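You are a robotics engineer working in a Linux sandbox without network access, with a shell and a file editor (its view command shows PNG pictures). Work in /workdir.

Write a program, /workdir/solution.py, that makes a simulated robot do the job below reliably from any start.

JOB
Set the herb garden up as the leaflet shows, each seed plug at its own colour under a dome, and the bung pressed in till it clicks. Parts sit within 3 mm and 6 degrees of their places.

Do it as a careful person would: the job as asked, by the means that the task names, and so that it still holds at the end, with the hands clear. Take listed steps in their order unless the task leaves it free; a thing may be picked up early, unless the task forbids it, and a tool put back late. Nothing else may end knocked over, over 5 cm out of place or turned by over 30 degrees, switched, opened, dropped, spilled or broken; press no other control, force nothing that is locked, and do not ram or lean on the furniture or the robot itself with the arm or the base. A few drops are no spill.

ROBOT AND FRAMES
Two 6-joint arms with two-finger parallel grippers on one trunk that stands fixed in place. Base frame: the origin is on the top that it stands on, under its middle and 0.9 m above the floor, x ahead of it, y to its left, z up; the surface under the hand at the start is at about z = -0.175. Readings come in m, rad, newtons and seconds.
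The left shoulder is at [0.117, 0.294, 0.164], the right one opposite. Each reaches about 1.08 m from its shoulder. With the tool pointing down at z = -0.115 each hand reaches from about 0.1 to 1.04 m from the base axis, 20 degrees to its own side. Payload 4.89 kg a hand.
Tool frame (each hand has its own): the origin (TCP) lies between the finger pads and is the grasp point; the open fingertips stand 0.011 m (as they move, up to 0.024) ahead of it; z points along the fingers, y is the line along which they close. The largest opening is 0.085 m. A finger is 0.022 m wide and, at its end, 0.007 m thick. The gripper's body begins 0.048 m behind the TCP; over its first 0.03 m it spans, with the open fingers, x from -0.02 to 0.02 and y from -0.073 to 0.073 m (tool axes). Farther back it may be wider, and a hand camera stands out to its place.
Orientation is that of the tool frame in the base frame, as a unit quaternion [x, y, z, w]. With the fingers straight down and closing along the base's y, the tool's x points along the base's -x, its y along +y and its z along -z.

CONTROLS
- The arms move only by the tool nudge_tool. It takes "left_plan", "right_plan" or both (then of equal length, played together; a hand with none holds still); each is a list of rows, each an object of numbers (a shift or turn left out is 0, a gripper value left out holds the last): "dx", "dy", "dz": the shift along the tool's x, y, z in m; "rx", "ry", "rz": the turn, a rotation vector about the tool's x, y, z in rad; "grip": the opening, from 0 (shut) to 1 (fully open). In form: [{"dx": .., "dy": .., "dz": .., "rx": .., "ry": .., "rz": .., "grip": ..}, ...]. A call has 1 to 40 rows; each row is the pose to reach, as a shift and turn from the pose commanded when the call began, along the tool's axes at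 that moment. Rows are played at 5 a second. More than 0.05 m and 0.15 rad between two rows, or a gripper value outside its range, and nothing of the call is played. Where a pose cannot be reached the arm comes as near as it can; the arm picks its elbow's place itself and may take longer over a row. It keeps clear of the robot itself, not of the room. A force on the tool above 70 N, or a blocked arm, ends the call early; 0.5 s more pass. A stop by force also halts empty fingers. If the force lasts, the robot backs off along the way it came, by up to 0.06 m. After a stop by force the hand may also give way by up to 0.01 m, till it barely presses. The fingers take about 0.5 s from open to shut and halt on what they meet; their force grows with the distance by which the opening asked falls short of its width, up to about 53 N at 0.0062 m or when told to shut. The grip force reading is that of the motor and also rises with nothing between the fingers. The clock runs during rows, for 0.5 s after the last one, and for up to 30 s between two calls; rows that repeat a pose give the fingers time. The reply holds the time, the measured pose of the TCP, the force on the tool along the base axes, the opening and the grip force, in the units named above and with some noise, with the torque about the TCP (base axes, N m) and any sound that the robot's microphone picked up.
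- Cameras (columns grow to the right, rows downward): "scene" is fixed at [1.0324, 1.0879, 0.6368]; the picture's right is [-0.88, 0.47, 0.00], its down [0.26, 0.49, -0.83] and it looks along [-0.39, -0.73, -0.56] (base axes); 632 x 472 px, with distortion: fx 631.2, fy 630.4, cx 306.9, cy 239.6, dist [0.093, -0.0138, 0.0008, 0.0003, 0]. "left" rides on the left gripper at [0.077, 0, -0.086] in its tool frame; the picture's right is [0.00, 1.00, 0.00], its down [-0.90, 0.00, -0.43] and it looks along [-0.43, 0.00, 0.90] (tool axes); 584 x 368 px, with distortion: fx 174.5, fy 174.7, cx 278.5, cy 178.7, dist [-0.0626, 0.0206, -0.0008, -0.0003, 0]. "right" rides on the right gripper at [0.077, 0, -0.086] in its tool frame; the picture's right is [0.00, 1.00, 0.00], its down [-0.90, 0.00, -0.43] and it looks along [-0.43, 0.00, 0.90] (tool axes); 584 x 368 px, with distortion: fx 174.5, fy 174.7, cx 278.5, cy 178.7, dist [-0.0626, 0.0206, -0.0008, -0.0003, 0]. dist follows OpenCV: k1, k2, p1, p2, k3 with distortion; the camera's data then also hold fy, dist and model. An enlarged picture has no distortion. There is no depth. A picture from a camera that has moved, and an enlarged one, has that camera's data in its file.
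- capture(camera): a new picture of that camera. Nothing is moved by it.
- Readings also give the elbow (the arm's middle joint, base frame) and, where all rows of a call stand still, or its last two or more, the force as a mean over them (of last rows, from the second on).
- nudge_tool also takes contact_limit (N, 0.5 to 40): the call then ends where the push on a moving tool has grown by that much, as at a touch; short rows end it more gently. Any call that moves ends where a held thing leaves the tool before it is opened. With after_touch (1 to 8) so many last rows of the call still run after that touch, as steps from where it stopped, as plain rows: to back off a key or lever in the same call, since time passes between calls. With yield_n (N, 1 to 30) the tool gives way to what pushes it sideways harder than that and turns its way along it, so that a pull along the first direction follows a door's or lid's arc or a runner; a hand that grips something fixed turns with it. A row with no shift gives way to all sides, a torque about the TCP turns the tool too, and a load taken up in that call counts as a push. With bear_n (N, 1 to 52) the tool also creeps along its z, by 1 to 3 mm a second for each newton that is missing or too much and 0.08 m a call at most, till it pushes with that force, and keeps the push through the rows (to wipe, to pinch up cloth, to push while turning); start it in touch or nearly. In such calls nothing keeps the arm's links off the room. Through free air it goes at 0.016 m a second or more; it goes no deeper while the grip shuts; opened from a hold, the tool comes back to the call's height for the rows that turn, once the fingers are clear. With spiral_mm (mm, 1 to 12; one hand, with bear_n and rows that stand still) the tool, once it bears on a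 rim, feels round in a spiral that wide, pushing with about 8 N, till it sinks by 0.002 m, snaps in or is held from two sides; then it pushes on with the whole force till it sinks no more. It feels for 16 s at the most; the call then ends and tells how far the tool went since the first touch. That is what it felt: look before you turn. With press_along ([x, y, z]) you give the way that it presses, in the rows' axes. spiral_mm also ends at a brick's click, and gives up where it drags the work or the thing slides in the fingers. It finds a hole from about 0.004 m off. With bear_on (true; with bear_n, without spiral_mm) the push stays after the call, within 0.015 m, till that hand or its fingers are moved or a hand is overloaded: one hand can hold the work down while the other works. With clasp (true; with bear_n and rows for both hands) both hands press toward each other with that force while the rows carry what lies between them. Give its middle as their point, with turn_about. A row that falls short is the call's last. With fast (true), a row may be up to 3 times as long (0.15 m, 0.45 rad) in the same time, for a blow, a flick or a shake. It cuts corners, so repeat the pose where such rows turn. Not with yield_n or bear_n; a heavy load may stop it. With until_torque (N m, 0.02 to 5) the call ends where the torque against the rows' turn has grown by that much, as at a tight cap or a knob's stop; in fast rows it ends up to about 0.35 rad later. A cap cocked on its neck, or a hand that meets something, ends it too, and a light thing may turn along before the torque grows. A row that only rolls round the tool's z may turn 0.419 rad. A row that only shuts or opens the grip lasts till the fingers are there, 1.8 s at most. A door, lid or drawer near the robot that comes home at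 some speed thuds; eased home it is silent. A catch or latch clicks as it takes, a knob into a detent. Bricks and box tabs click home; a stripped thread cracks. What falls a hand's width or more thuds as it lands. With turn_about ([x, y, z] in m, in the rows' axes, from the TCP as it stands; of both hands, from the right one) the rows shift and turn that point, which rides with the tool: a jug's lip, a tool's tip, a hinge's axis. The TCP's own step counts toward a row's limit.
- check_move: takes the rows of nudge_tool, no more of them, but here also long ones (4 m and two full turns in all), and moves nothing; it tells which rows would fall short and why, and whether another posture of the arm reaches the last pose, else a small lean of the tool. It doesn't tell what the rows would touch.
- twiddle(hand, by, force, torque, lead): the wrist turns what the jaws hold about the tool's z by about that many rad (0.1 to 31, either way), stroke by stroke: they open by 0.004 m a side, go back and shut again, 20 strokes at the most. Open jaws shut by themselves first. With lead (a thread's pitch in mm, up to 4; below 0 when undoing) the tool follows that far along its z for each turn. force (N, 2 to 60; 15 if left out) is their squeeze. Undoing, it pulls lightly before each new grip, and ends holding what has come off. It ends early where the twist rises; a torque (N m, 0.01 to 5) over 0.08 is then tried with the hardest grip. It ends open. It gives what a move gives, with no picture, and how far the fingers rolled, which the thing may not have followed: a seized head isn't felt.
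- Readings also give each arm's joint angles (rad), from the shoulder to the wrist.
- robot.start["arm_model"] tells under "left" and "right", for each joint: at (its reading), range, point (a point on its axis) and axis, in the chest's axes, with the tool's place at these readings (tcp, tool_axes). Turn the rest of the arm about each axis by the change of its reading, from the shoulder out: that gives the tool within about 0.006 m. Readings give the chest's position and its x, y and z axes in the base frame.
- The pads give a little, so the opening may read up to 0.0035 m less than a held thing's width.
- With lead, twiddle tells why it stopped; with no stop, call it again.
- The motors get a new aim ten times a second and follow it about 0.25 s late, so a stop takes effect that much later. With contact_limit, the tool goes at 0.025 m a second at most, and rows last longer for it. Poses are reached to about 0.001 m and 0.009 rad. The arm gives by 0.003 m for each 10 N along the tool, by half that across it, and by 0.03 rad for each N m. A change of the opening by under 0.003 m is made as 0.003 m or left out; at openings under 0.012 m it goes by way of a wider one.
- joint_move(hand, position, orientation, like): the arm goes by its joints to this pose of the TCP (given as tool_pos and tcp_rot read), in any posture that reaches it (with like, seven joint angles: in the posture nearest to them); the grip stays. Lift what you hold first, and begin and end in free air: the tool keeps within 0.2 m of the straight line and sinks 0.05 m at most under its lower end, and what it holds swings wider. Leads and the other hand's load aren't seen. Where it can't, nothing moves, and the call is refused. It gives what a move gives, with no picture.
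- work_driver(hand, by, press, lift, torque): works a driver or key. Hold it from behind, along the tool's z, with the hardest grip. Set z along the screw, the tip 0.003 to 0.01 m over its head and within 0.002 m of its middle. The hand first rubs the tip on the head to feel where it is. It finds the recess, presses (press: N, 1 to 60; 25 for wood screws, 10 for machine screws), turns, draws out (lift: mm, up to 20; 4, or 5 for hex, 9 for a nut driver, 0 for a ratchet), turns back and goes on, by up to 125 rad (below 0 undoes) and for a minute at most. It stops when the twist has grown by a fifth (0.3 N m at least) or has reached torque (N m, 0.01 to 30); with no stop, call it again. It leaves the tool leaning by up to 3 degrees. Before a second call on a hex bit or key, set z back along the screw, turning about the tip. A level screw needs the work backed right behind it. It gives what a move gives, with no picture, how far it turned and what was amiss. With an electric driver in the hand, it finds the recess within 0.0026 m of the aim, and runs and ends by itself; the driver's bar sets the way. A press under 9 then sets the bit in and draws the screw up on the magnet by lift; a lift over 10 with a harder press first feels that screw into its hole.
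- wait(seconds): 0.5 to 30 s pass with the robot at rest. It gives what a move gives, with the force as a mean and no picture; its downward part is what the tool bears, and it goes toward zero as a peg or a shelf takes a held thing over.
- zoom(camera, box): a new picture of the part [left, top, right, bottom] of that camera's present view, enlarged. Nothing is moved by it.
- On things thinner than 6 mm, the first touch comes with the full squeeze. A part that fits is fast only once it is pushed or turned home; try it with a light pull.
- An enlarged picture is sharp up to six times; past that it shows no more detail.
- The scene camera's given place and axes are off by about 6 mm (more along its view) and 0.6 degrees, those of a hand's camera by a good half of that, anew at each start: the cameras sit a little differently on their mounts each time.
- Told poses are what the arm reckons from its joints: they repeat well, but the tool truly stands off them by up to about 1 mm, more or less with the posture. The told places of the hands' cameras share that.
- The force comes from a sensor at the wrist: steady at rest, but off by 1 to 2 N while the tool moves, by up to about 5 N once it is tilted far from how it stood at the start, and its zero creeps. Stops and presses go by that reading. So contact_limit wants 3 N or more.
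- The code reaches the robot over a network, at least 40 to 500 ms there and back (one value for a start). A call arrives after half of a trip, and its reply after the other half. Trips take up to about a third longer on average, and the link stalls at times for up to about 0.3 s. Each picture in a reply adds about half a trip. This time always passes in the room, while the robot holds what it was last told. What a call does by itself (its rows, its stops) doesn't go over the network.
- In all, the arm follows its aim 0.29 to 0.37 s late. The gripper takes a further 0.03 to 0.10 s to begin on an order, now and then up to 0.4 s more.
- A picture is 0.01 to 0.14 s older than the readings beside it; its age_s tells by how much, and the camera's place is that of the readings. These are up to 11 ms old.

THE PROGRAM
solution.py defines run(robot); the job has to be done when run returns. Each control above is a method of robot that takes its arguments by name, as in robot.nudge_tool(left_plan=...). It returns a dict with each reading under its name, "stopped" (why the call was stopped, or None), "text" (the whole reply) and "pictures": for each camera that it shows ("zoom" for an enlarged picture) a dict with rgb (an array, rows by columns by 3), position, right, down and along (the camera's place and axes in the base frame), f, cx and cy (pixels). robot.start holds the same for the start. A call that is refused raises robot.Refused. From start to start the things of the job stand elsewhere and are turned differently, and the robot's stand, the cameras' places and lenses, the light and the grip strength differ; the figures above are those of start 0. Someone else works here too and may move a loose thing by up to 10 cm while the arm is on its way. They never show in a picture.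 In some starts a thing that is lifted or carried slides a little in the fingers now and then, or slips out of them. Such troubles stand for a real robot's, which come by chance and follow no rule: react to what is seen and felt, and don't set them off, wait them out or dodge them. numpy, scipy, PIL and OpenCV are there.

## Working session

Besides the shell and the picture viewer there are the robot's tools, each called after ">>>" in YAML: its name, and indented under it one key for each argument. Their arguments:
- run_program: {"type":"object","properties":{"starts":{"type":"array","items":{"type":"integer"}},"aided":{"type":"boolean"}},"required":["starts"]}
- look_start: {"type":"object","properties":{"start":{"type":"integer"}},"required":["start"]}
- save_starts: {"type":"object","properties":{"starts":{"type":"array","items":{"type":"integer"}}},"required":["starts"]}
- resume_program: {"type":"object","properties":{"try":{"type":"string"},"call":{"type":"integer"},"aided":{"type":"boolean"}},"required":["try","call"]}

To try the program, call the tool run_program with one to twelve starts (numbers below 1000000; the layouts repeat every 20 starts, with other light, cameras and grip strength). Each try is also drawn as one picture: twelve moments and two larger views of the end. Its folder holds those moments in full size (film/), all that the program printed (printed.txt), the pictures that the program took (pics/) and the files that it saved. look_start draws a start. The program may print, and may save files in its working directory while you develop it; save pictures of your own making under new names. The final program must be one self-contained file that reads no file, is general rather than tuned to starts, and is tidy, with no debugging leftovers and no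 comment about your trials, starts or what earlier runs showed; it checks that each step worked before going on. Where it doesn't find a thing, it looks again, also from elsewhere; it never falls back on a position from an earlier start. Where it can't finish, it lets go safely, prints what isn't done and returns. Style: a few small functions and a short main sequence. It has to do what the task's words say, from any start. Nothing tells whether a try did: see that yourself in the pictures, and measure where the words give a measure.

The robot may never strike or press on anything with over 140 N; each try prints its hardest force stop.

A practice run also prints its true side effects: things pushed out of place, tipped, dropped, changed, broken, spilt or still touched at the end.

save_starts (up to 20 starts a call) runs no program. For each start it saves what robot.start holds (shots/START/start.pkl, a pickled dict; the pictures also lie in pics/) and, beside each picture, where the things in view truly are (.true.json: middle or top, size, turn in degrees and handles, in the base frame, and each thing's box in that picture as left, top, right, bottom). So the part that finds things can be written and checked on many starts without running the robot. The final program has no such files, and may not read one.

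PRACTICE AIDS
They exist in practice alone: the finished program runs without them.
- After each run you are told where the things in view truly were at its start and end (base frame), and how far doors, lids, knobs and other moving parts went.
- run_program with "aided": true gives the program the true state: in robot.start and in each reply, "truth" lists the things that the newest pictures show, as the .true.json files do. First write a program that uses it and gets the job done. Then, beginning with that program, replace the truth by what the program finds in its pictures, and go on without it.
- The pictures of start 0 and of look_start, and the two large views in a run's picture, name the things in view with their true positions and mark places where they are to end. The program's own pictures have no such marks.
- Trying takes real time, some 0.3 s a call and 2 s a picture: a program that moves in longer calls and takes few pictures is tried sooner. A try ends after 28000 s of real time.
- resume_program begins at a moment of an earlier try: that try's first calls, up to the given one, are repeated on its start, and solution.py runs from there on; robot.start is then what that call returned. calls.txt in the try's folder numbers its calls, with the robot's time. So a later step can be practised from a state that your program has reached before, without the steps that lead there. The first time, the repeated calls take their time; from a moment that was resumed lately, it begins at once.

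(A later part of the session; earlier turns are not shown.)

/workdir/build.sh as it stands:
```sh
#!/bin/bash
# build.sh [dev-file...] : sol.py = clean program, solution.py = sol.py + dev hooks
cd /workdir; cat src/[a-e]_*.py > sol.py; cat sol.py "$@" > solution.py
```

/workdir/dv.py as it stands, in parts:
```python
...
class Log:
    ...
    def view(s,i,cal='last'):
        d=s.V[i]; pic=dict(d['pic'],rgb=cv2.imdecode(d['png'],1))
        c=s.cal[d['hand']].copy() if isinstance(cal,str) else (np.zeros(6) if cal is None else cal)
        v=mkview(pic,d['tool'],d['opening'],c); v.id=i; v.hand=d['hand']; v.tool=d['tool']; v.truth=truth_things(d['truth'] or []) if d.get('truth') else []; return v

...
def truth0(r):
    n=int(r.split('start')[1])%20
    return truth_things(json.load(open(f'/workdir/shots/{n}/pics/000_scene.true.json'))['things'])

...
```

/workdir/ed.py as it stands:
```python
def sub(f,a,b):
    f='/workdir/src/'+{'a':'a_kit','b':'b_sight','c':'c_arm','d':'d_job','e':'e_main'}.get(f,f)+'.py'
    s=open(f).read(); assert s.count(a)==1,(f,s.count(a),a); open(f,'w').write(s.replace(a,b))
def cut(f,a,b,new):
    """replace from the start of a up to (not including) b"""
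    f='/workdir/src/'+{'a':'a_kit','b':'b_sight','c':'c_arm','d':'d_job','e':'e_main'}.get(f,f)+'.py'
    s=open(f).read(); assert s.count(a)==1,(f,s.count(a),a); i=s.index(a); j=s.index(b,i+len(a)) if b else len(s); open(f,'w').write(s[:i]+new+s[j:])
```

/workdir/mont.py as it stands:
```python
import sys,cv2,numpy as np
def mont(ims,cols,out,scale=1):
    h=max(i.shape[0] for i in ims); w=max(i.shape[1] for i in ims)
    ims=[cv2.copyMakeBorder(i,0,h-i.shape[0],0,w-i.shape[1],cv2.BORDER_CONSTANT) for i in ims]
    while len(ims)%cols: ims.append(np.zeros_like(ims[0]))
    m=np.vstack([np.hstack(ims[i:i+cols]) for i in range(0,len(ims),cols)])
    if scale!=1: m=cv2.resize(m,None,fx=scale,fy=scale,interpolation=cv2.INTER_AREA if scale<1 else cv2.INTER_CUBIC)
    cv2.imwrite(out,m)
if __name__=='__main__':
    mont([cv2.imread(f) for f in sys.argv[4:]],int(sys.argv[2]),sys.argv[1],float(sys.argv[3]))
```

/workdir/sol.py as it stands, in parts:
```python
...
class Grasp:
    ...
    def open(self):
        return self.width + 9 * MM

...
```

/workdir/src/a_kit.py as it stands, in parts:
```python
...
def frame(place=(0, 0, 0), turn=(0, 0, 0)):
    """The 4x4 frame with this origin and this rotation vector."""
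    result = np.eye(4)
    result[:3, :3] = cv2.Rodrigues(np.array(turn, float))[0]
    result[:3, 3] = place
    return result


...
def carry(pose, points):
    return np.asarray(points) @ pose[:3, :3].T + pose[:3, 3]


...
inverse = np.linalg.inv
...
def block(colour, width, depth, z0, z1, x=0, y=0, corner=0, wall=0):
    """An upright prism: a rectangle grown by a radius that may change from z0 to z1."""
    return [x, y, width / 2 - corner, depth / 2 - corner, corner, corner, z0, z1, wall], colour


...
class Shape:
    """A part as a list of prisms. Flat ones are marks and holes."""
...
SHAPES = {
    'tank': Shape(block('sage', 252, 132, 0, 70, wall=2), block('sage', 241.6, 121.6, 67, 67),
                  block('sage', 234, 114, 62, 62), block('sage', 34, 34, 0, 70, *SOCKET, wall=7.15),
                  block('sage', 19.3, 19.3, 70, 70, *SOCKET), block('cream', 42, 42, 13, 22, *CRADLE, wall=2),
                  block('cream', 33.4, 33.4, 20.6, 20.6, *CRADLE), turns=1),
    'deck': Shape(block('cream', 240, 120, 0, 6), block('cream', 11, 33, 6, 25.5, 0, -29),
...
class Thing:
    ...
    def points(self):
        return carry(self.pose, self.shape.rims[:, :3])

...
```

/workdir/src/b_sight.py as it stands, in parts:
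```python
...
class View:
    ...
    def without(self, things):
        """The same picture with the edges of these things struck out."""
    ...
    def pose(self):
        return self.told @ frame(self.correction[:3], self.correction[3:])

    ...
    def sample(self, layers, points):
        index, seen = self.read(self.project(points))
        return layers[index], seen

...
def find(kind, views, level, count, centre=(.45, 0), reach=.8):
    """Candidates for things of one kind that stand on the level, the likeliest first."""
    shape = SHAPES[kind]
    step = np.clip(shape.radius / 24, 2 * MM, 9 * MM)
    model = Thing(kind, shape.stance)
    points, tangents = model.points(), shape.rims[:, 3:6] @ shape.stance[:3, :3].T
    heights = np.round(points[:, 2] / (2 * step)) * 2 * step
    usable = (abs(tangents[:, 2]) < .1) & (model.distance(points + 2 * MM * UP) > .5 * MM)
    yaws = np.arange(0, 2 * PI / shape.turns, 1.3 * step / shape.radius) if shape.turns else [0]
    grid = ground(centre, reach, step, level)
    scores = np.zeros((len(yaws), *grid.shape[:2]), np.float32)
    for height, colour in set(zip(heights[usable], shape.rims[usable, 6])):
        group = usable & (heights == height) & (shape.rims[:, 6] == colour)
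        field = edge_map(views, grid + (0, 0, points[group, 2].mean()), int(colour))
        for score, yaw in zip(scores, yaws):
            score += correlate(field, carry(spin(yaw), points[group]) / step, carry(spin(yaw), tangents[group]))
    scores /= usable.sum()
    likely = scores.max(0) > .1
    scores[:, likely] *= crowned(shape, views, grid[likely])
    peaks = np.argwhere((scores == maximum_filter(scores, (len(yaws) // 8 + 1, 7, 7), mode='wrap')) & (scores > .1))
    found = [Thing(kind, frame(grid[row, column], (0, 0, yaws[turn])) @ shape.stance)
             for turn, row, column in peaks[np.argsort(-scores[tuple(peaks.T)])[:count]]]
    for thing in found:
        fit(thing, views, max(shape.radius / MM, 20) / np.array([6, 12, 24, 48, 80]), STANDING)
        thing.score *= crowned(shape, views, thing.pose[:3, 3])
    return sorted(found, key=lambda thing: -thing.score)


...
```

View /workdir/v/a.png

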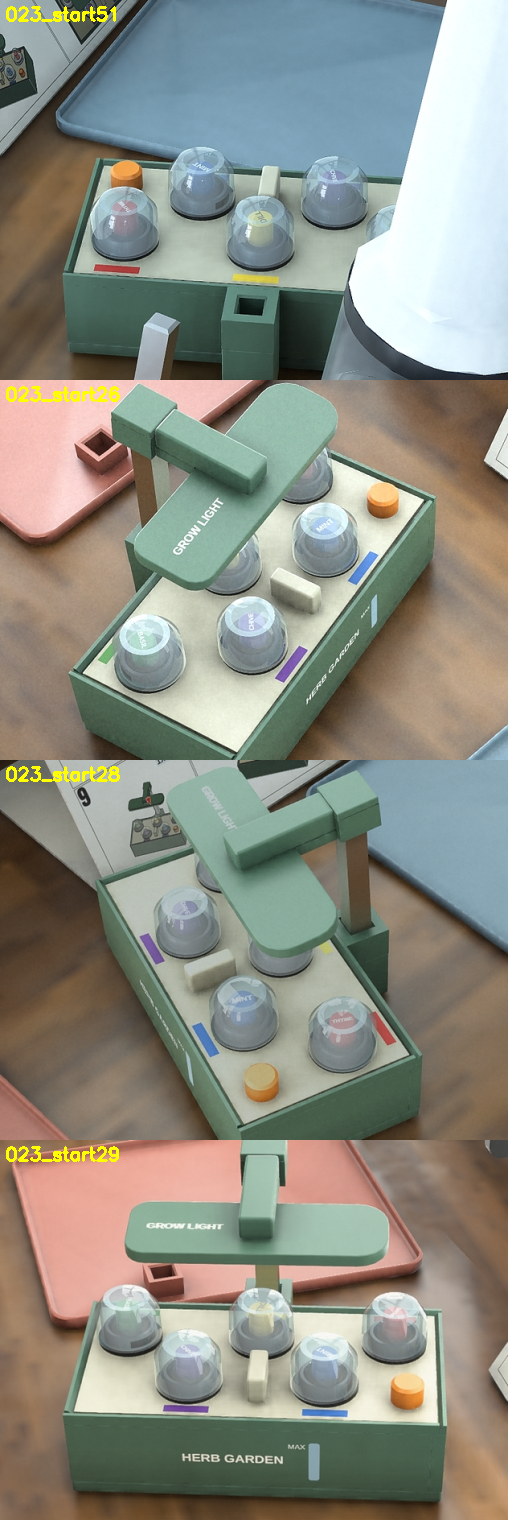

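```bash
cd /workdir && sed -n 1,45p runs/023_start51/dev.txt | cut -c1-170; echo ...; sed -n '/== post/,$p' runs/023_start51/dev.txt | cut -c1-260; python - <<'E'
import pickle
L=pickle.load(open('/workdir/runs/023_start51/log.pkl','rb'))
for n,name,t in L['notes']:
    if 'above 70' in t or 'blocked' in t or 'stopped' in t.lower() and 'asked' not in t: print(n,t[:1200]); print()
E
```

```text
  fit true_camera tank [6, 7, 8, 9] (257.7 63.4 0.4) y15 t0.0 s0.75 moved [-4.1 2.1 -7.5] [0.0 0.0 -0.0] cal [0.2 -0.2 -2.6 3.2 -3.9 3.9]
  fit true_camera tank [10, 11, 12, 13] (257.3 62.4 0.9) y15 t0.0 s0.75 moved [-0.4 -1.0 0.4] [0.0 0.0 0.0] cal [0.5 -3.6 0.7 -3.1 6.9 0.4]
  fit survey leaflet [0, 1, 2, 3, 4, 5] (497.2 -100.6 4.4) y-90 t59.3 s0.67 moved [-1.4 0.4 -0.6] [-0.0 -0.7 -0.1] 
  #45 t150 left  [632.2 98.3 346.3] F [-0.1 0.3 -0.2] open 85.1 0.0  
== pump (-60, 0, 12) cpu 67 call 53
  loose deck (411.5 400.4 1.6) y-92 t0.0 0.49
  loose cup (297.1 -109.5 3.0) y0 t0.0 0.79
  loose cup (371.7 -302.3 3.6) y0 t0.0 0.8
  loose cup (371.7 -173.0 1.8) y0 t0.0 0.82
  loose cup (446.3 -237.6 3.5) y0 t0.0 0.82
  loose dome (371.9 -109.9 4.3) y0 t0.0 0.62
  loose dome (297.9 -237.7 4.0) y0 t0.0 0.64
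  loose dome (445.6 -301.3 4.6) y0 t0.0 0.7
  loose green (371.7 -237.7 3.8) y0 t0.0 0.8
  loose yellow (446.1 -173.2 4.5) y0 t0.0 0.8
  loose red (297.2 -302.4 3.2) y0 t0.0 0.66
  loose blue (269.2 -181.6 3.7) y0 t0.0 0.64
  loose cup (446.1 -109.5 3.9) y0 t0.0 0.71
  loose dome (761.4 28.7 3.8) y0 t0.0 0.45
  loose dome (750.9 -107.1 4.1) y0 t0.0 0.47
  loose dome (760.1 -11.5 3.9) y0 t0.0 0.48
  loose post (482.0 -85.5 4.1) y65 t0.0 0.34
  loose post (590.4 95.3 3.7) y3 t0.0 0.34
  loose pump (206.7 306.9 2.4) y0 t0.0 0.72
  loose bung (190.2 378.0 3.9) y0 t0.0 0.79
  loose lamp (186.3 443.4 4.3) y88 t0.0 0.37
  loose lamp (330.1 437.8 4.4) y-92 t0.0 0.64
  loose dome (220.4 -300.3 3.6) y0 t0.0 0.41
  loose dome (219.2 -111.3 3.8) y0 t0.0 0.44
  loose purple (59.2 -157.7 3.9) y0 t0.0 0.77
  loose leaflet (497.2 -100.6 4.4) y-90 t59.3 0.67
  plan cost 0.39 left (206.7 306.9 2.4) y0 t0.0 tool [213.1 305.2 47.5] y-15 l20 of 1 
  fit inspect pump [18] (206.7 307.7 2.6) y0 t0.0 s0.78 moved [0.0 0.8 0.2] [0.0 0.0 0.0] 
  #63 t194 left contact_limit=4 [212.7 305.6 59.3] F [-0.1 0.7 1.2] open 41.2 0.1 touch 
  plan cost 0.49 left (206.7 307.7 2.6) y0 t0.0 tool [211.4 303.0 47.7] y-45 l20 of 1 
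  fit inspect pump [19] (206.5 307.6 2.1) y0 t0.0 s0.78 moved [-0.2 -0.1 -0.5] [0.0 0.0 0.0] 
  #72 t211 left contact_limit=4 [211.6 302.7 47.4] F [0.0 0.6 0.2] open 41.2 0.1  
  #73 t212 left  [211.6 302.7 47.5] F [-0.2 0.5 0.3] open 31.9 19.9  
  #74 t214 left  [212.8 299.1 147.2] F [-0.1 0.4 -0.1] open 26.0 0.2 the held thing left the tool 
  fit recheck lamp [20] (186.4 443.7 4.2) y88 t0.0 s0.23 moved [0.1 0.3 -0.1] [0.0 0.0 -0.0] 
  fit recheck bung [20] (190.4 378.1 4.8) y0 t0.0 s0.73 moved [-0.1 -0.3 0.6] [0.0 0.0 0.0] 
  SEEK 0 pump [20] [212.2 312.8 22.3] t165 0.71 | [212.5 312.9 24.0] t164 0.71
    CLOSE 1 pump [21] [214.8 313.2 25.2] t2 0.74 | [211.0 314.3 19.4] t161 0.66
  plan cost 0.40 left (214.1 313.1 3.8) y-0 t1.8 tool [222.1 313.3 48.6] y0 l22 of 1 
  fit inspect pump [22] (214.4 312.8 3.2) y-0 t1.8 s0.80 moved [0.3 -0.2 -0.5] [-0.0 0.0 -0.0] 
...
== post (0, 83, 45) cpu 324 call 550
  plan cost 0.54 right (482.0 -85.5 4.1) y65 t0.0 tool [482.0 -85.5 128.5] y65 l0 of 2 
  fit inspect post [96] (490.9 -85.1 5.0) y63 t0.0 s0.07 moved [8.9 0.4 0.9] [0.0 0.0 -2.7] 
  SEEK 8 post [98, 99] [429.0 -70.5 19.7] t92 0.41 | [559.5 -207.7 7.9] t91 0.35
    CLOSE 9 post [100, 101] [420.9 -75.5 9.7] t93 0.31 | [415.5 -78.8 26.8] t80 0.30
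    CLOSE 10 post [102, 103] [531.9 -242.9 19.0] t81 0.30 | [542.6 -220.4 20.1] t90 0.27
    CLOSE 11 post [104, 105] [287.8 13.9 29.5] t77 0.38 | [321.9 23.8 84.6] t78 0.31
  plan cost 3.00 left (590.4 95.3 3.7) y3 t0.0 tool [579.8 94.6 129.0] y3 l-32 of 1 
  #574 t1488 right  [490.7 -332.7 413.3] F [0.2 -0.9 -0.6] open 24.9 0.1  
  fit inspect post [106] (589.9 92.4 2.9) y-1 t0.0 s0.40 moved [-0.5 -2.9 -0.8] [0.0 0.0 -4.3] 
  plan cost 1.25 left (669.9 119.7 3.9) y-0 t0.0 tool [669.9 134.3 126.0] y90 l46 of 1 
  fit inspect post [108] (671.3 125.0 3.8) y-2 t0.0 s-0.03 moved [1.4 5.3 -0.1] [0.0 0.0 -1.4] 
  fit recheck dome [110, 111] (754.6 27.0 3.8) y0 t0.0 s0.05 moved [-6.7 -1.7 -0.0] [0.0 0.0 0.0] 
  SEEK 12 post [110, 111] [629.2 104.6 12.0] t87 0.53 | [610.3 33.4 32.1] t77 0.42
    CLOSE 13 post [112] [622.3 50.5 22.1] t77 0.44 | [627.7 104.8 14.1] t86 0.44
  plan cost 0.93 left (551.8 43.0 5.9) y24 t77.1 tool [672.8 55.9 43.0] y6 l46 of 1 
  plan cost 1.83 left (551.8 43.0 5.9) y24 t77.1 tool [672.8 55.9 43.0] y6 l46 of 1 
  plan cost 2.73 left (551.8 43.0 5.9) y24 t77.1 tool [672.8 55.9 43.0] y6 l46 of 1 
  plan cost 3.63 left (551.8 43.0 5.9) y24 t77.1 tool [672.8 55.9 43.0] y6 l46 of 1 
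  plan cost 4.53 left (551.8 43.0 5.9) y24 t77.1 tool [672.8 55.9 43.0] y6 l46 of 1 
  plan cost 5.43 left (551.8 43.0 5.9) y24 t77.1 tool [672.8 55.9 43.0] y6 l46 of 1 
  NO PLAN [('post', '(551.8 43.0 5.9) y24 t77.1')]
  fit recheck dome [113] (770.5 -13.2 4.1) y0 t0.0 s0.05 moved [10.4 -1.7 0.2] [0.0 0.0 0.0] 
  SEEK 14 post [113] [523.2 39.4 6.5] t90 0.61 | [622.7 103.1 27.4] t76 0.60
    CLOSE 15 post [114, 115] [516.7 31.4 9.3] t89 0.39 | [516.8 40.1 8.0] t87 0.35
    CLOSE 16 post [116] [621.5 106.9 25.9] t75 0.53 | [621.2 107.0 26.5] t75 0.51
  plan cost 0.73 left (551.3 104.7 7.2) y-37 t75.1 tool [671.9 108.5 48.2] y2 l46 of 1 
  #599 t1581 left  [673.8 190.5 163.4] F [-4.0 2.1 2.2] open 18.8 0.0 the force on the tool passed its limit at 80 N (the readings are from after the stop) 
  plan cost 1.63 left (551.3 104.7 7.2) y-37 t75.1 tool [671.9 108.5 48.2] y2 l46 of 1 
  #600 t1583 left  [674.9 191.0 164.2] F [-4.0 0.9 1.0] open 17.6 0.1 the force on the tool passed its limit at 80 N (the readings are from after the stop) 
  #601 t1584 left  [661.0 198.1 160.9] F [0.6 0.4 0.3] open 48.4 0.4 the force on the tool passed its limit at 93 N (the readings are from after the stop) 
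  #603 t1590 left  [491.8 332.4 413.1] F [0.5 0.3 0.0] open 47.9 0.1  
END t 1594 tank (257.0 63.8 0.9) y15 t0.0
74 t: 214.5
left_tool_pos: [0.2128, 0.2991, 0.1472]
left_tcp_rot: [0.38, 0.909, 0.064, -0.159]
left_wrist_force: [-0.1, 0.4, -0.1]
left_wrist_torque: [-0.11, 0.01, 0.0]
left_opening: 0.026
left_grip_force: 0.2
left_joint angles: [0.195, -0.567, 0.0, 2.445, 1.588, 1.758, -0.571]
left_elbow: [-0.1651, 0.4579, 0.523]
right_tool_pos: [0.4916, -0.332, 0.4124]
right_tcp_rot: [-0.101, 0.995, -0.003, -0.002]
right_wrist_force: [0.1, 0.6, 0.3]
right_wrist_torque: [-0.08, 0.02, 0.02]
right_opening: 0.0851
right_grip_force: 0.0
right_joint angles: [-0.105, -0.154, 0.0, 1.543, 1.388, 1.576, -0.307]
right_elbow: [-0.004, -0.4061, 0.5839]
left joints allow a turn about the tool's z of: [2.443, -3.491]
chest position: [-0.0, -0.0, 0.1639]
chest axes: [[1.0, 0.0001, 0.0], [-0.0001, 1.0, 0.0], [0.0, 0.0, 1.0]]
stopped in row 6 (left hand): the held thing left the tool; the commanded pose is now the measured one

461 t: 1095.1
left_tool_pos: [0.357, 0.3328, 0.1238]
left_tcp_rot: [0.071, 0.96, 0.02, -0.27]
left_wrist_force: [0.4, 1.2, 0.4]
left_wrist_torque: [-0.25, 0.09, 0.15]
left_opening: 0.0123
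left_grip_force: 0.1
left_joint angles: [-0.068, -0.012, 0.0, 2.14, 1.59, 1.682, -0.183]
left_elbow: [0.056, 0.4131, 0.5891]
right_tool_pos: [0.4917, -0.3322, 0.4134]
right_tcp_rot: [-0.099, 0.995, 0.0, -0.003]
right_wrist_force: [-0.1, 0.0, -0.6]
right_wrist_torque: [0.05, 0.01, 0.01]
right_opening: 0.0535
right_grip_force: 0.1
right_joint angles: [-0.106, -0.15, 0.0, 1.538, 1.381, 1.573, -0.305]
right_elbow: [-0.0031, -0.406, 0.5838]
left joints allow a turn about the tool's z of: [2.793, -3.142]
chest position: [0.0001, -0.0, 0.1639]
chest axes: [[1.0, -0.0001, 0.0], [0.0001, 1.0, 0.0], [0.0, 0.0, 1.0]]
heard: thud
stopped in row 10 (left hand): the held thing left the tool; the commanded pose is now the measured one

599 t: 1580.8
left_tool_pos: [0.6738, 0.1905, 0.1634]
left_tcp_rot: [-0.48, 0.861, -0.093, -0.14]
left_wrist_force: [-4.0, 2.1, 2.2]
left_wrist_torque: [-0.11, -0.01, 0.08]
left_opening: 0.0188
left_grip_force: 0.0
left_joint angles: [0.037, 0.463, 0.0, 1.468, 1.782, 1.265, 1.031]
left_elbow: [0.2498, 0.4059, 0.5439]
right_tool_pos: [0.4906, -0.3331, 0.4135]
right_tcp_rot: [-0.098, 0.995, 0.001, 0.002]
right_wrist_force: [0.3, -0.7, -0.5]
right_wrist_torque: [0.13, 0.05, 0.01]
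right_opening: 0.0249
right_grip_force: 0.1
right_joint angles: [-0.112, -0.161, 0.0, 1.548, 1.389, 1.567, -0.309]
right_elbow: [-0.007, -0.406, 0.5841]
left joints allow a turn about the tool's z of: [4.014, -1.92]
chest position: [0.0001, -0.0001, 0.1639]
chest axes: [[1.0, -0.0004, 0.0001], [0.0004, 1.0, 0.0], [-0.0001, 0.0, 1.0]]
stops so far: 1, the hardest at 80 N
stopped in row 8 (left hand): the force on the tool passed its limit at 80 N (the readings are from after the stop); the commanded pose is now the measured one

600 t: 1582.8
left_tool_pos: [0.6749, 0.191, 0.1642]
left_tcp_rot: [-0.435, 0.884, -0.086, -0.146]
left_wrist_force: [-4.0, 0.9, 1.0]
left_wrist_torque: [-0.07, -0.01, 0.04]
left_opening: 0.0176
left_grip_force: 0.1
left_joint angles: [0.042, 0.483, 0.0, 1.426, 1.728, 1.281, 0.929]
left_elbow: [0.257, 0.405, 0.5399]
right_tool_pos: [0.4906, -0.3332, 0.4134]
right_tcp_rot: [-0.098, 0.995, 0.001, 0.002]
right_wrist_force: [0.3, -0.6, -0.7]
right_wrist_torque: [0.12, 0.06, 0.01]
right_opening: 0.0249
right_grip_force: 0.0
right_joint angles: [-0.112, -0.161, 0.0, 1.548, 1.389, 1.567, -0.309]
right_elbow: [-0.0071, -0.4052, 0.5842]
left joints allow a turn about the tool's z of: [3.84, -2.094]
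chest position: [0.0001, -0.0001, 0.1639]
chest axes: [[1.0, -0.0003, 0.0], [0.0003, 1.0, 0.0], [0.0, 0.0, 1.0]]
stops so far: 2, the hardest at 80 N
stopped in row 5 (left hand): the force on the tool passed its limit at 80 N (the readings are from after the stop); the commanded pose is now the measured one

601 t: 1584.0
left_tool_pos: [0.661, 0.1981, 0.1609]
left_tcp_rot: [-0.44, 0.882, -0.083, -0.149]
left_wrist_force: [0.6, 0.4, 0.3]
left_wrist_torque: [-0.04, 0.06, 0.02]
left_opening: 0.0484
left_grip_force: 0.4
left_joint angles: [0.031, 0.452, 0.0, 1.478, 1.744, 1.285, 0.93]
left_elbow: [0.246, 0.4069, 0.5461]
right_tool_pos: [0.4906, -0.3335, 0.4134]
right_tcp_rot: [-0.098, 0.995, 0.001, 0.002]
right_wrist_force: [-0.2, -0.3, -0.3]
right_wrist_torque: [0.07, 0.0, 0.01]
right_opening: 0.0249
right_grip_force: 0.1
right_joint angles: [-0.113, -0.161, 0.0, 1.548, 1.389, 1.567, -0.309]
right_elbow: [-0.0071, -0.4052, 0.5842]
left joints allow a turn about the tool's z of: [3.84, -2.094]
chest position: [0.0002, -0.0001, 0.1639]
chest axes: [[1.0, -0.0005, -0.0001], [0.0005, 1.0, 0.0], [0.0001, 0.0, 1.0]]
stops so far: 3, the hardest at 93 N
stopped in row 1 (left hand): the force on the tool passed its limit at 93 N (the readings are from after the stop); the commanded pose is now the measured one
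```

View /workdir/runs/023_start51/film.png

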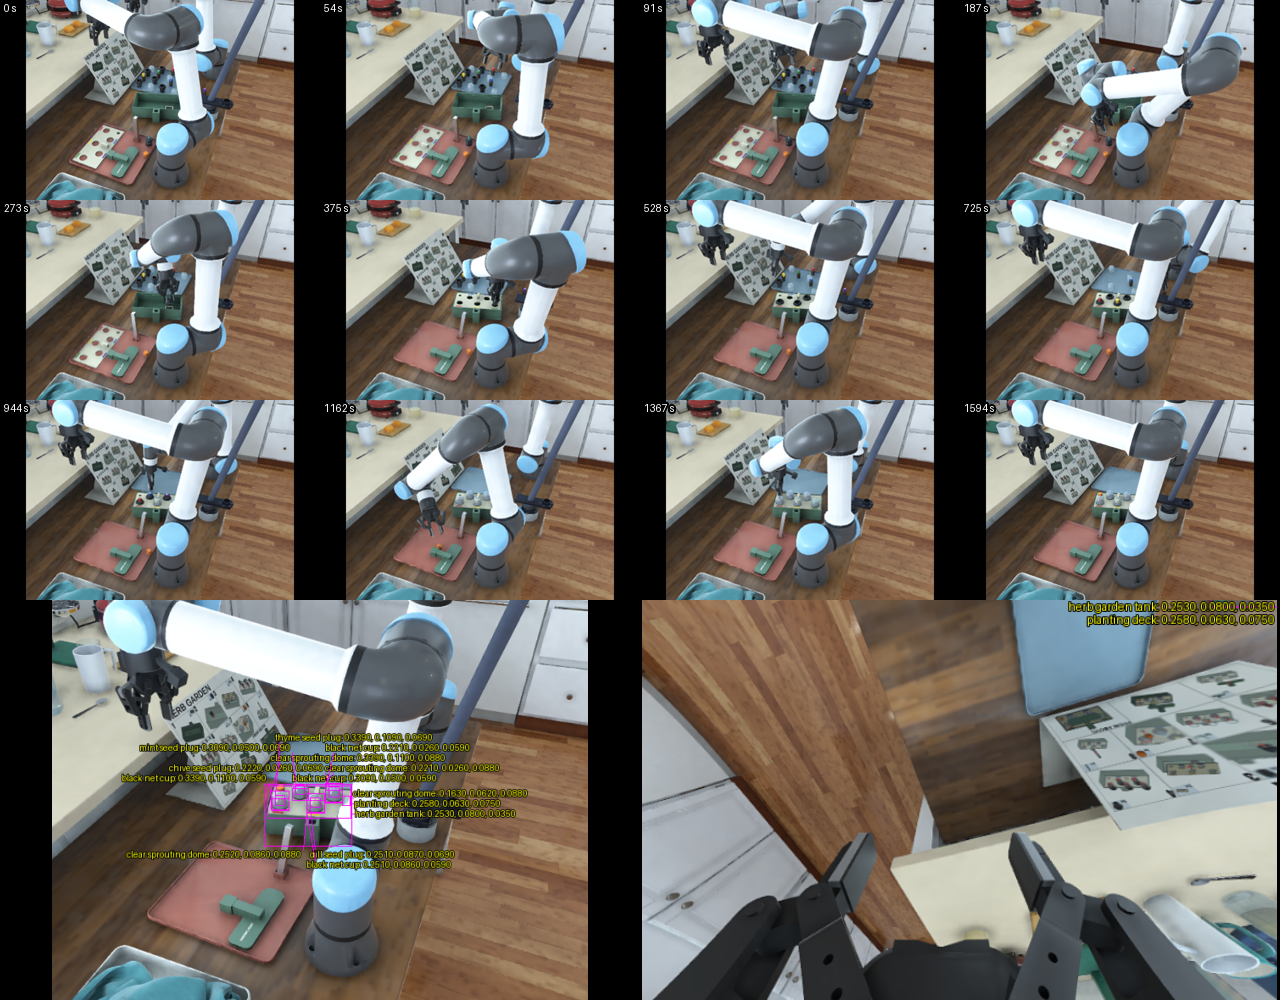

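```bash
cd /workdir && cat > t24.py <<'E'
import pickle,glob,numpy as np,sys
for f in sorted(glob.glob('runs/0[12]*/log.pkl')):
    r=f.split('/')[1]
    if int(r[:3])<17: continue
    try: L=pickle.load(open(f,'rb'))
    except Exception as e: continue
    lf=[x for x in L['fits'] if x['kind']=='leaflet' and x['who']=='survey']
    out=[]
    for kind in('post','lamp'):
        fs=[x for x in L['fits'] if x['kind']==kind and x['who']=='find']
        out.append(kind+': '+' '.join('%s(%.0f,%.0f)%.2f'%('S' if len(x['views'])>1 else 'v',*(x['pose'][:2,3]*1000),x['score']) for x in sorted(fs,key=lambda x:-x['score'])[:4]))
    ins=[x for x in L['fits'] if x['kind']=='post' and x['who']=='inspect']
    print(r,'leaf',[(x['pose'][:2,3]*1000).round() .tolist() for x in lf],' | '.join(out),'INS',' '.join('(%.0f,%.0f)%.2f'%(*(x['pose'][:2,3]*1000),x['score']) for x in ins[:1]))
E
python t24.py
```

```text
017_start1 leaf [] post: S(552,-262)0.39 S(552,-262)0.38 S(552,-262)0.38 S(553,-261)0.36 | lamp: S(504,-400)0.46 INS (554,-261)0.77
017_start5 leaf [[350.0, 201.0]] post: S(555,-213)0.48 S(555,-213)0.47 S(555,-213)0.47 S(554,-213)0.46 | lamp: S(504,-351)0.33 INS (556,-212)0.73
018_start11 leaf [[498.0, -101.0]] post: S(270,305)0.41 S(270,305)0.41 S(270,305)0.40 S(593,97)0.32 | lamp: S(332,438)0.31 INS 
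018_start17 leaf [[353.0, 349.0]] post: S(574,-45)0.38 S(574,-46)0.38 S(574,-47)0.37 S(575,-45)0.34 | lamp: S(518,-182)0.36 INS (574,-45)0.73
019_start17 leaf [[353.0, 349.0]] post: S(573,-46)0.41 S(573,-45)0.41 S(573,-45)0.39 S(573,-48)0.39 | lamp: S(518,-181)0.33 INS (574,-45)0.68
019_start5 leaf [[351.0, 200.0]] post: S(555,-213)0.48 S(555,-213)0.47 S(555,-213)0.47 S(553,-214)0.32 | lamp: S(505,-351)0.33 INS (556,-212)0.77
020_start11 leaf [[498.0, -101.0]] post: S(271,306)0.42 S(271,306)0.42 S(271,306)0.42 | lamp:  INS 
020_start17 leaf [[353.0, 349.0]] post: S(574,-45)0.40 S(574,-45)0.40 S(574,-45)0.39 S(573,-48)0.38 | lamp:  INS (573,-45)0.72
021_start10 leaf [[351.0, 149.0]] post: v(566,-259)0.71 v(566,-259)0.71 S(566,-261)0.50 S(566,-261)0.50 | lamp: v(499,-390)0.67 INS 
021_start11 leaf [[498.0, -101.0]] post: S(271,306)0.43 S(271,306)0.43 S(271,306)0.42 | lamp:  INS 
021_start16 leaf [[354.0, 251.0]] post: S(572,-164)0.52 S(572,-164)0.50 S(571,-164)0.50 S(572,-164)0.50 | lamp: v(565,8)0.43 INS 
021_start6 leaf [[350.0, 252.0]] post: S(555,-168)0.41 S(554,-168)0.40 S(555,-168)0.40 S(555,-168)0.40 | lamp: S(506,-306)0.36 INS 
021_start8 leaf [[351.0, 149.0]] post: S(577,-257)0.38 S(577,-257)0.37 S(577,-257)0.36 | lamp: S(523,-393)0.32 INS 
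021_start9 leaf [[352.0, 252.0]] post: S(560,-137)0.42 S(561,-138)0.41 S(560,-137)0.39 S(558,-137)0.35 | lamp: S(504,-271)0.36 INS 
022_start31 leaf [[500.0, -99.0]] post: v(268,305)0.65 v(268,305)0.65 | lamp: v(330,437)0.49 INS (268,306)0.74
022_start32 leaf [[352.0, 200.0]] post: S(564,-207)0.46 S(564,-207)0.46 S(564,-207)0.45 S(565,-207)0.44 | lamp:  INS (567,-206)0.68
022_start33 leaf [[351.0, 251.0]] post: S(551,-138)0.51 S(551,-138)0.50 S(551,-138)0.50 S(551,-139)0.45 | lamp: S(505,-277)0.36 INS (553,-138)0.77
022_start34 leaf [[353.0, 152.0]] post: S(556,-263)0.47 S(556,-263)0.47 S(556,-263)0.47 S(556,-263)0.45 | lamp: v(508,-401)0.55 INS (556,-261)0.74
023_start26 leaf [[350.0, 249.0]] post: S(554,-168)0.44 S(554,-168)0.44 S(554,-168)0.43 S(554,-170)0.38 | lamp: v(506,-306)0.66 S(506,-307)0.31 INS (555,-168)0.72
023_start28 leaf [[352.0, 149.0]] post: v(197,138)0.56 v(197,137)0.49 v(218,57)0.48 S(579,-258)0.45 | lamp: v(525,-393)0.68 v(473,-161)0.46 v(668,-390)0.43 INS (579,-257)0.66
023_start29 leaf [[353.0, 249.0]] post: S(561,-137)0.50 S(561,-137)0.49 S(561,-136)0.46 S(261,339)0.33 | lamp: v(505,-272)0.66 v(649,-271)0.42 S(506,-273)0.31 INS (562,-136)0.75
023_start51 leaf [[497.0, -101.0]] post: v(670,120)0.38 v(590,95)0.34 v(482,-86)0.34 v(482,-84)0.31 | lamp: v(330,438)0.64 v(186,443)0.37 INS (491,-85)0.07
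```

```bash
cd /workdir && cat dv.py | head -60; python - <<'E'
import pickle,cv2,numpy as np
L=pickle.load(open('/workdir/runs/023_start51/log.pkl','rb'))
ims=[cv2.imdecode(L['views'][i]['png'],1) for i in (0,1,2,15,16,116)]
ims=[cv2.resize(i,(584,368)) for i in ims]
cv2.imwrite('v/a.png',np.vstack([np.hstack(ims[k:k+2]) for k in (0,2,4)]))
for i in range(14,19): print(i,L['views'][i]['who'],L['views'][i]['tool'][:3,3])
E
```

```text
import numpy as np, cv2, pickle, json, time
from sol import *
from mont import mont
def tool_of(d,h):
    T=np.eye(4); T[:3,:3]=Rotation.from_quat(d[h+'_tcp_rot']).as_matrix(); T[:3,3]=d[h+'_tool_pos']; return T
def mkview(pic,tool,op,cal=None):
    v=View(pic,tool,op,np.zeros(6) if cal is None else cal); v.rgb=pic['rgb']; return v
def draw(v,things,sc=1,others=(),mask=True,lab=True):
    im=np.ascontiguousarray(v.rgb[...,::-1])
    if mask:
        c,_=cv2.findContours(v.clear.astype(np.uint8),cv2.RETR_LIST,cv2.CHAIN_APPROX_NONE); im=cv2.drawContours(im.copy(),c,-1,(255,255,0),1)
    im=cv2.resize(im,None,fx=sc,fy=sc,interpolation=cv2.INTER_CUBIC)
    for t in things:
        P=v.edges(t,[o for o in others if o is not t])[0]; U=v.project(P)
        for u in U:
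            if abs(u).max()<3000: cv2.circle(im,(int(((u[0]+.5)*sc-.5)*16),int(((u[1]+.5)*sc-.5)*16)),12,(255,0,255),-1,cv2.LINE_AA,4)
        u=v.project(t.pose[:3,3])*sc
        if lab and abs(u).max()<3000: cv2.putText(im,'%s %.2f'%(t.kind[:4],t.score),(int(u[0])+8,int(u[1])),0,0.4,(0,255,255),1,cv2.LINE_AA)
    return im
NAMES={'herb garden tank':'tank','little water pump':'pump','planting deck':'deck','black net cup':'cup','clear sprouting dome':'dome','basil seed plug':'green','dill seed plug':'yellow','thyme seed plug':'red','chive seed plug':'purple','mint seed plug':'blue'}
def truth_things(T):
    out=[]
    for t in T:
        k=NAMES.get(t['name'])
        if k:
            p=frame([*t['centre'][:2],t['foot_top_z'][0]],(0,0,np.radians(t['yaw'])))
            if k=='tank': p=p@frame((0,-.017,0))
            out.append(Thing(k,p))
    return out
def yaw_of(p): return np.degrees(np.arctan2(p[1,0],p[0,0]))
import glob
class Log:
    def __init__(s,run):
        s.dir=glob.glob(f'/workdir/runs/{run}*')[0]; s.L=pickle.load(open(s.dir+'/log.pkl','rb')); s.V=s.L['views']; s.fits=s.L['fits']
        s.cal={h:np.zeros(6) for h in('left','right')}
        for v in s.V: s.cal[v['hand']]=v['cal']
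    def view(s,i,cal='last'):
        d=s.V[i]; pic=dict(d['pic'],rgb=cv2.imdecode(d['png'],1))
        c=s.cal[d['hand']].copy() if isinstance(cal,str) else (np.zeros(6) if cal is None else cal)
        v=mkview(pic,d['tool'],d['opening'],c); v.id=i; v.hand=d['hand']; v.tool=d['tool']; v.truth=truth_things(d['truth'] or []) if d.get('truth') else []; return v

def recal(L,TT):
    """calibrate offline from views 6..13 with the tank started at its true pose"""
    for idx in ((6,7,8,9),(10,11,12,13)):
        h=L.V[idx[0]]['hand']; c=np.zeros(6); vs=[L.view(i,c) for i in idx]; t=Thing('tank',TT[0].pose.copy())
        fit(t,vs,(12,8,5,3,2,1.5,1),STANDING*(1,1,1,1,1,1),camera=c); L.cal[h]=c; print(h,(c*1000).round(1),round(t.score,2),((t.pose-TT[0].pose)[:3,3]*1000).round(1))
def truth0(r):
    n=int(r.split('start')[1])%20
    return truth_things(json.load(open(f'/workdir/shots/{n}/pics/000_scene.true.json'))['things'])

from scipy.optimize import least_squares
import sol
def tune(kind,build,p0,items,widths,free=(1,1,0,0,0,1),quiet=False):
    """items: list of (pose, views, others). Fits shape params (dict) and poses together."""
    keys=list(p0); p=np.array([p0[k] for k in keys],float); free=np.flatnonzero(free); poses=[it[0].copy() for it in items]
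    mk=lambda p: build(type('P',(),dict(zip(keys,p))))
    for w in widths:
        SHAPES[kind]=mk(p); M=[]
        for n,(pose,it) in enumerate(zip(poses,items)):
            t=Thing(kind,pose)
14 visit [ 0.3539 -0.1405  0.2974]
15 visit [0.6322 0.0983 0.3463]
16 visit [0.3296 0.4381 0.2876]
17 visit [ 0.0992 -0.1573  0.3015]
18 inspect [0.2425 0.3181 0.1247]
```

View /workdir/v/a.png

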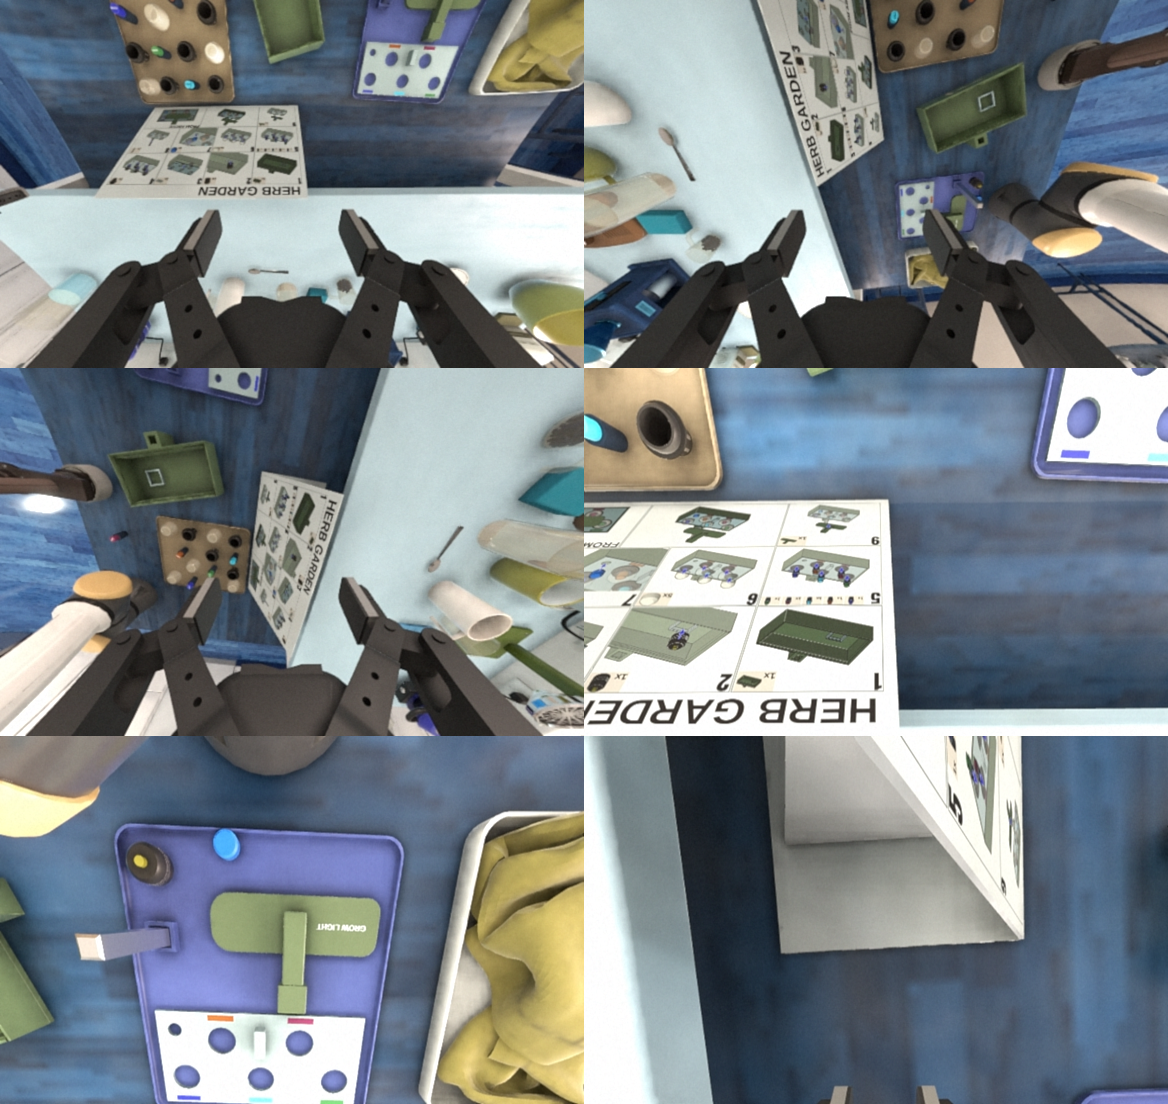

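```bash
cd /workdir && python - <<'E'
from ed import *
sub('b',"(len(yaws) // 8 + 1, 7, 7)","(min(len(yaws), 15), 7, 7)")
E
./build.sh dev.py; cat > t25.py <<'E'
from dv import *
import sys
lee=Shape(block('any',480,400,-10,40,0,225)); SHAPES['lee']=lee
for r in sys.argv[1:]:
    L=Log(r); ins=[x for x in L.fits if x['kind']=='post' and x['who']=='inspect' and x['score']>.6]
    real=ins[0]['pose'][:3,3] if ins else np.array([.2685,.3055,.003]); last=ins[0]['views'][0] if ins else 90
    lf=[x for x in L.fits if x['kind']=='leaflet' and x['who']=='survey']
    sc=[Thing('leaflet',x['pose']) for x in lf]+[Thing('lee',x['pose']@inverse(SHAPES['leaflet'].stance)) for x in lf]
    tank=[x for x in L.fits if x['who']=='true_camera'][-1]['pose']; lev=tank[2,3]
    def tag(t):
        if np.linalg.norm(t.pose[:2,3]-real[:2])<.01: return 'REAL'
        if any(map(t.overlaps,sc)): return 'lee'
        if (abs(carry(inverse(tank),t.middle)[:2])<(.14,.08)).all(): return 'garden'
        return 'PH(%.0f,%.0f)'%tuple(t.pose[:2,3]*1000)
    vs=[L.view(i).without([Thing('tank',tank)]) for i in range(6)]
    print(r,'survey',' '.join('%s %.2f'%(tag(t),t.score) for t in find('post',vs,lev+.003,8) if t.score>.2))
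    out=[]
    for i,d in enumerate(L.V[:last]):
        if d['who']!='visit': continue
        v=L.view(i); eye=v.pose[:3,3]; c=eye+v.pose[:3,2]*(lev-eye[2])/v.pose[2,2]
        if eye[2]-lev<.25: continue
        vis=v.sample(v.clear,Thing('post',frame(real)).points())[1].mean()
        f=[t for t in find('post',[v],lev+.003,5,c,.25) if t.score>.33]
        out.append('%d[%.1f] '%(i,vis)+' '.join('%s %.2f'%(tag(t),t.score) for t in f))
    print('   ',' | '.join(out))
    print('    truth in lee:',[t.kind for t in truth0(r) if any(map(t.overlaps,sc))],'max dist %.2f'%max(np.linalg.norm(t.middle-tank[:3,3]) for t in truth0(r)))
E
time python t25.py 023_start51 023_start28 023_start26 023_start29 022_start31 022_start32 022_start34 020_start17
```

```text
023_start51 survey lee 0.29
    14[0.0]  | 15[0.0] lee 0.38 lee 0.34 | 16[1.0] REAL 0.71 PH(302,438) 0.49 | 17[0.0]  | 20[1.0] PH(293,303) 0.47 | 26[0.2] garden 0.41 | 30[0.0]  | 78[0.7] PH(295,207) 0.37 | 79[1.0]  | 83[0.3]  | 84[0.0]  | 89[0.3] 
    truth in lee: [] max dist 0.41
023_start28 survey REAL 0.45 lee 0.23
    14[0.0]  | 15[0.2]  | 16[0.0]  | 17[0.0] lee 0.57 lee 0.49 | 18[1.0] REAL 0.63 | 22[0.4]  | 24[0.0] PH(496,-303) 0.39 | 25[0.6]  | 26[1.0] REAL 0.63 PH(519,-394) 0.61 | 27[0.6]  | 31[0.0] 
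    truth in lee: [] max dist 0.43
023_start26 survey REAL 0.44 lee 0.20
    14[0.0]  | 15[0.0]  | 16[0.5]  | 20[0.3]  | 24[0.6] 
    truth in lee: [] max dist 0.44
023_start29 survey REAL 0.50 lee 0.31 lee 0.26 lee 0.21
    14[0.0]  | 15[1.0] REAL 0.62 | 22[0.4]  | 26[0.9] 
    truth in lee: [] max dist 0.41
022_start31 survey lee 0.23
    14[0.0] PH(375,-237) 0.57 | 15[0.0]  | 16[1.0] REAL 0.64 | 18[0.0] PH(204,154) 0.37 | 19[0.5]  | 24[0.2] garden 0.36 | 28[0.0]  | 29[1.0] REAL 0.74 PH(243,211) 0.37 | 59[0.5]  | 82[1.0] REAL 0.74 PH(298,431) 0.40 PH(241,231) 0.39 | 83[1.0] REAL 0.65 | 86[1.0] REAL 0.53 PH(300,431) 0.43 | 87[1.0] REAL 0.70 | 90[1.0] REAL 0.70 PH(299,432) 0.43 | 91[1.0] REAL 0.65 | 95[0.3]  | 96[0.0] 
    truth in lee: [] max dist 0.41
022_start32 survey REAL 0.46 lee 0.22
    14[0.0]  | 18[0.4]  | 22[0.0] 
    truth in lee: [] max dist 0.43
022_start34 survey REAL 0.47 lee 0.22
    14[0.0] PH(540,224) 0.35 | 18[0.3]  | 22[0.6] 
    truth in lee: [] max dist 0.43
020_start17 survey REAL 0.40
    14[0.0] garden 0.53 PH(479,474) 0.37 | 18[0.4]  | 22[0.8] 
    truth in lee: [] max dist 0.43
real	0m34.152s
user	0m30.162s
sys	0m1.610s
```

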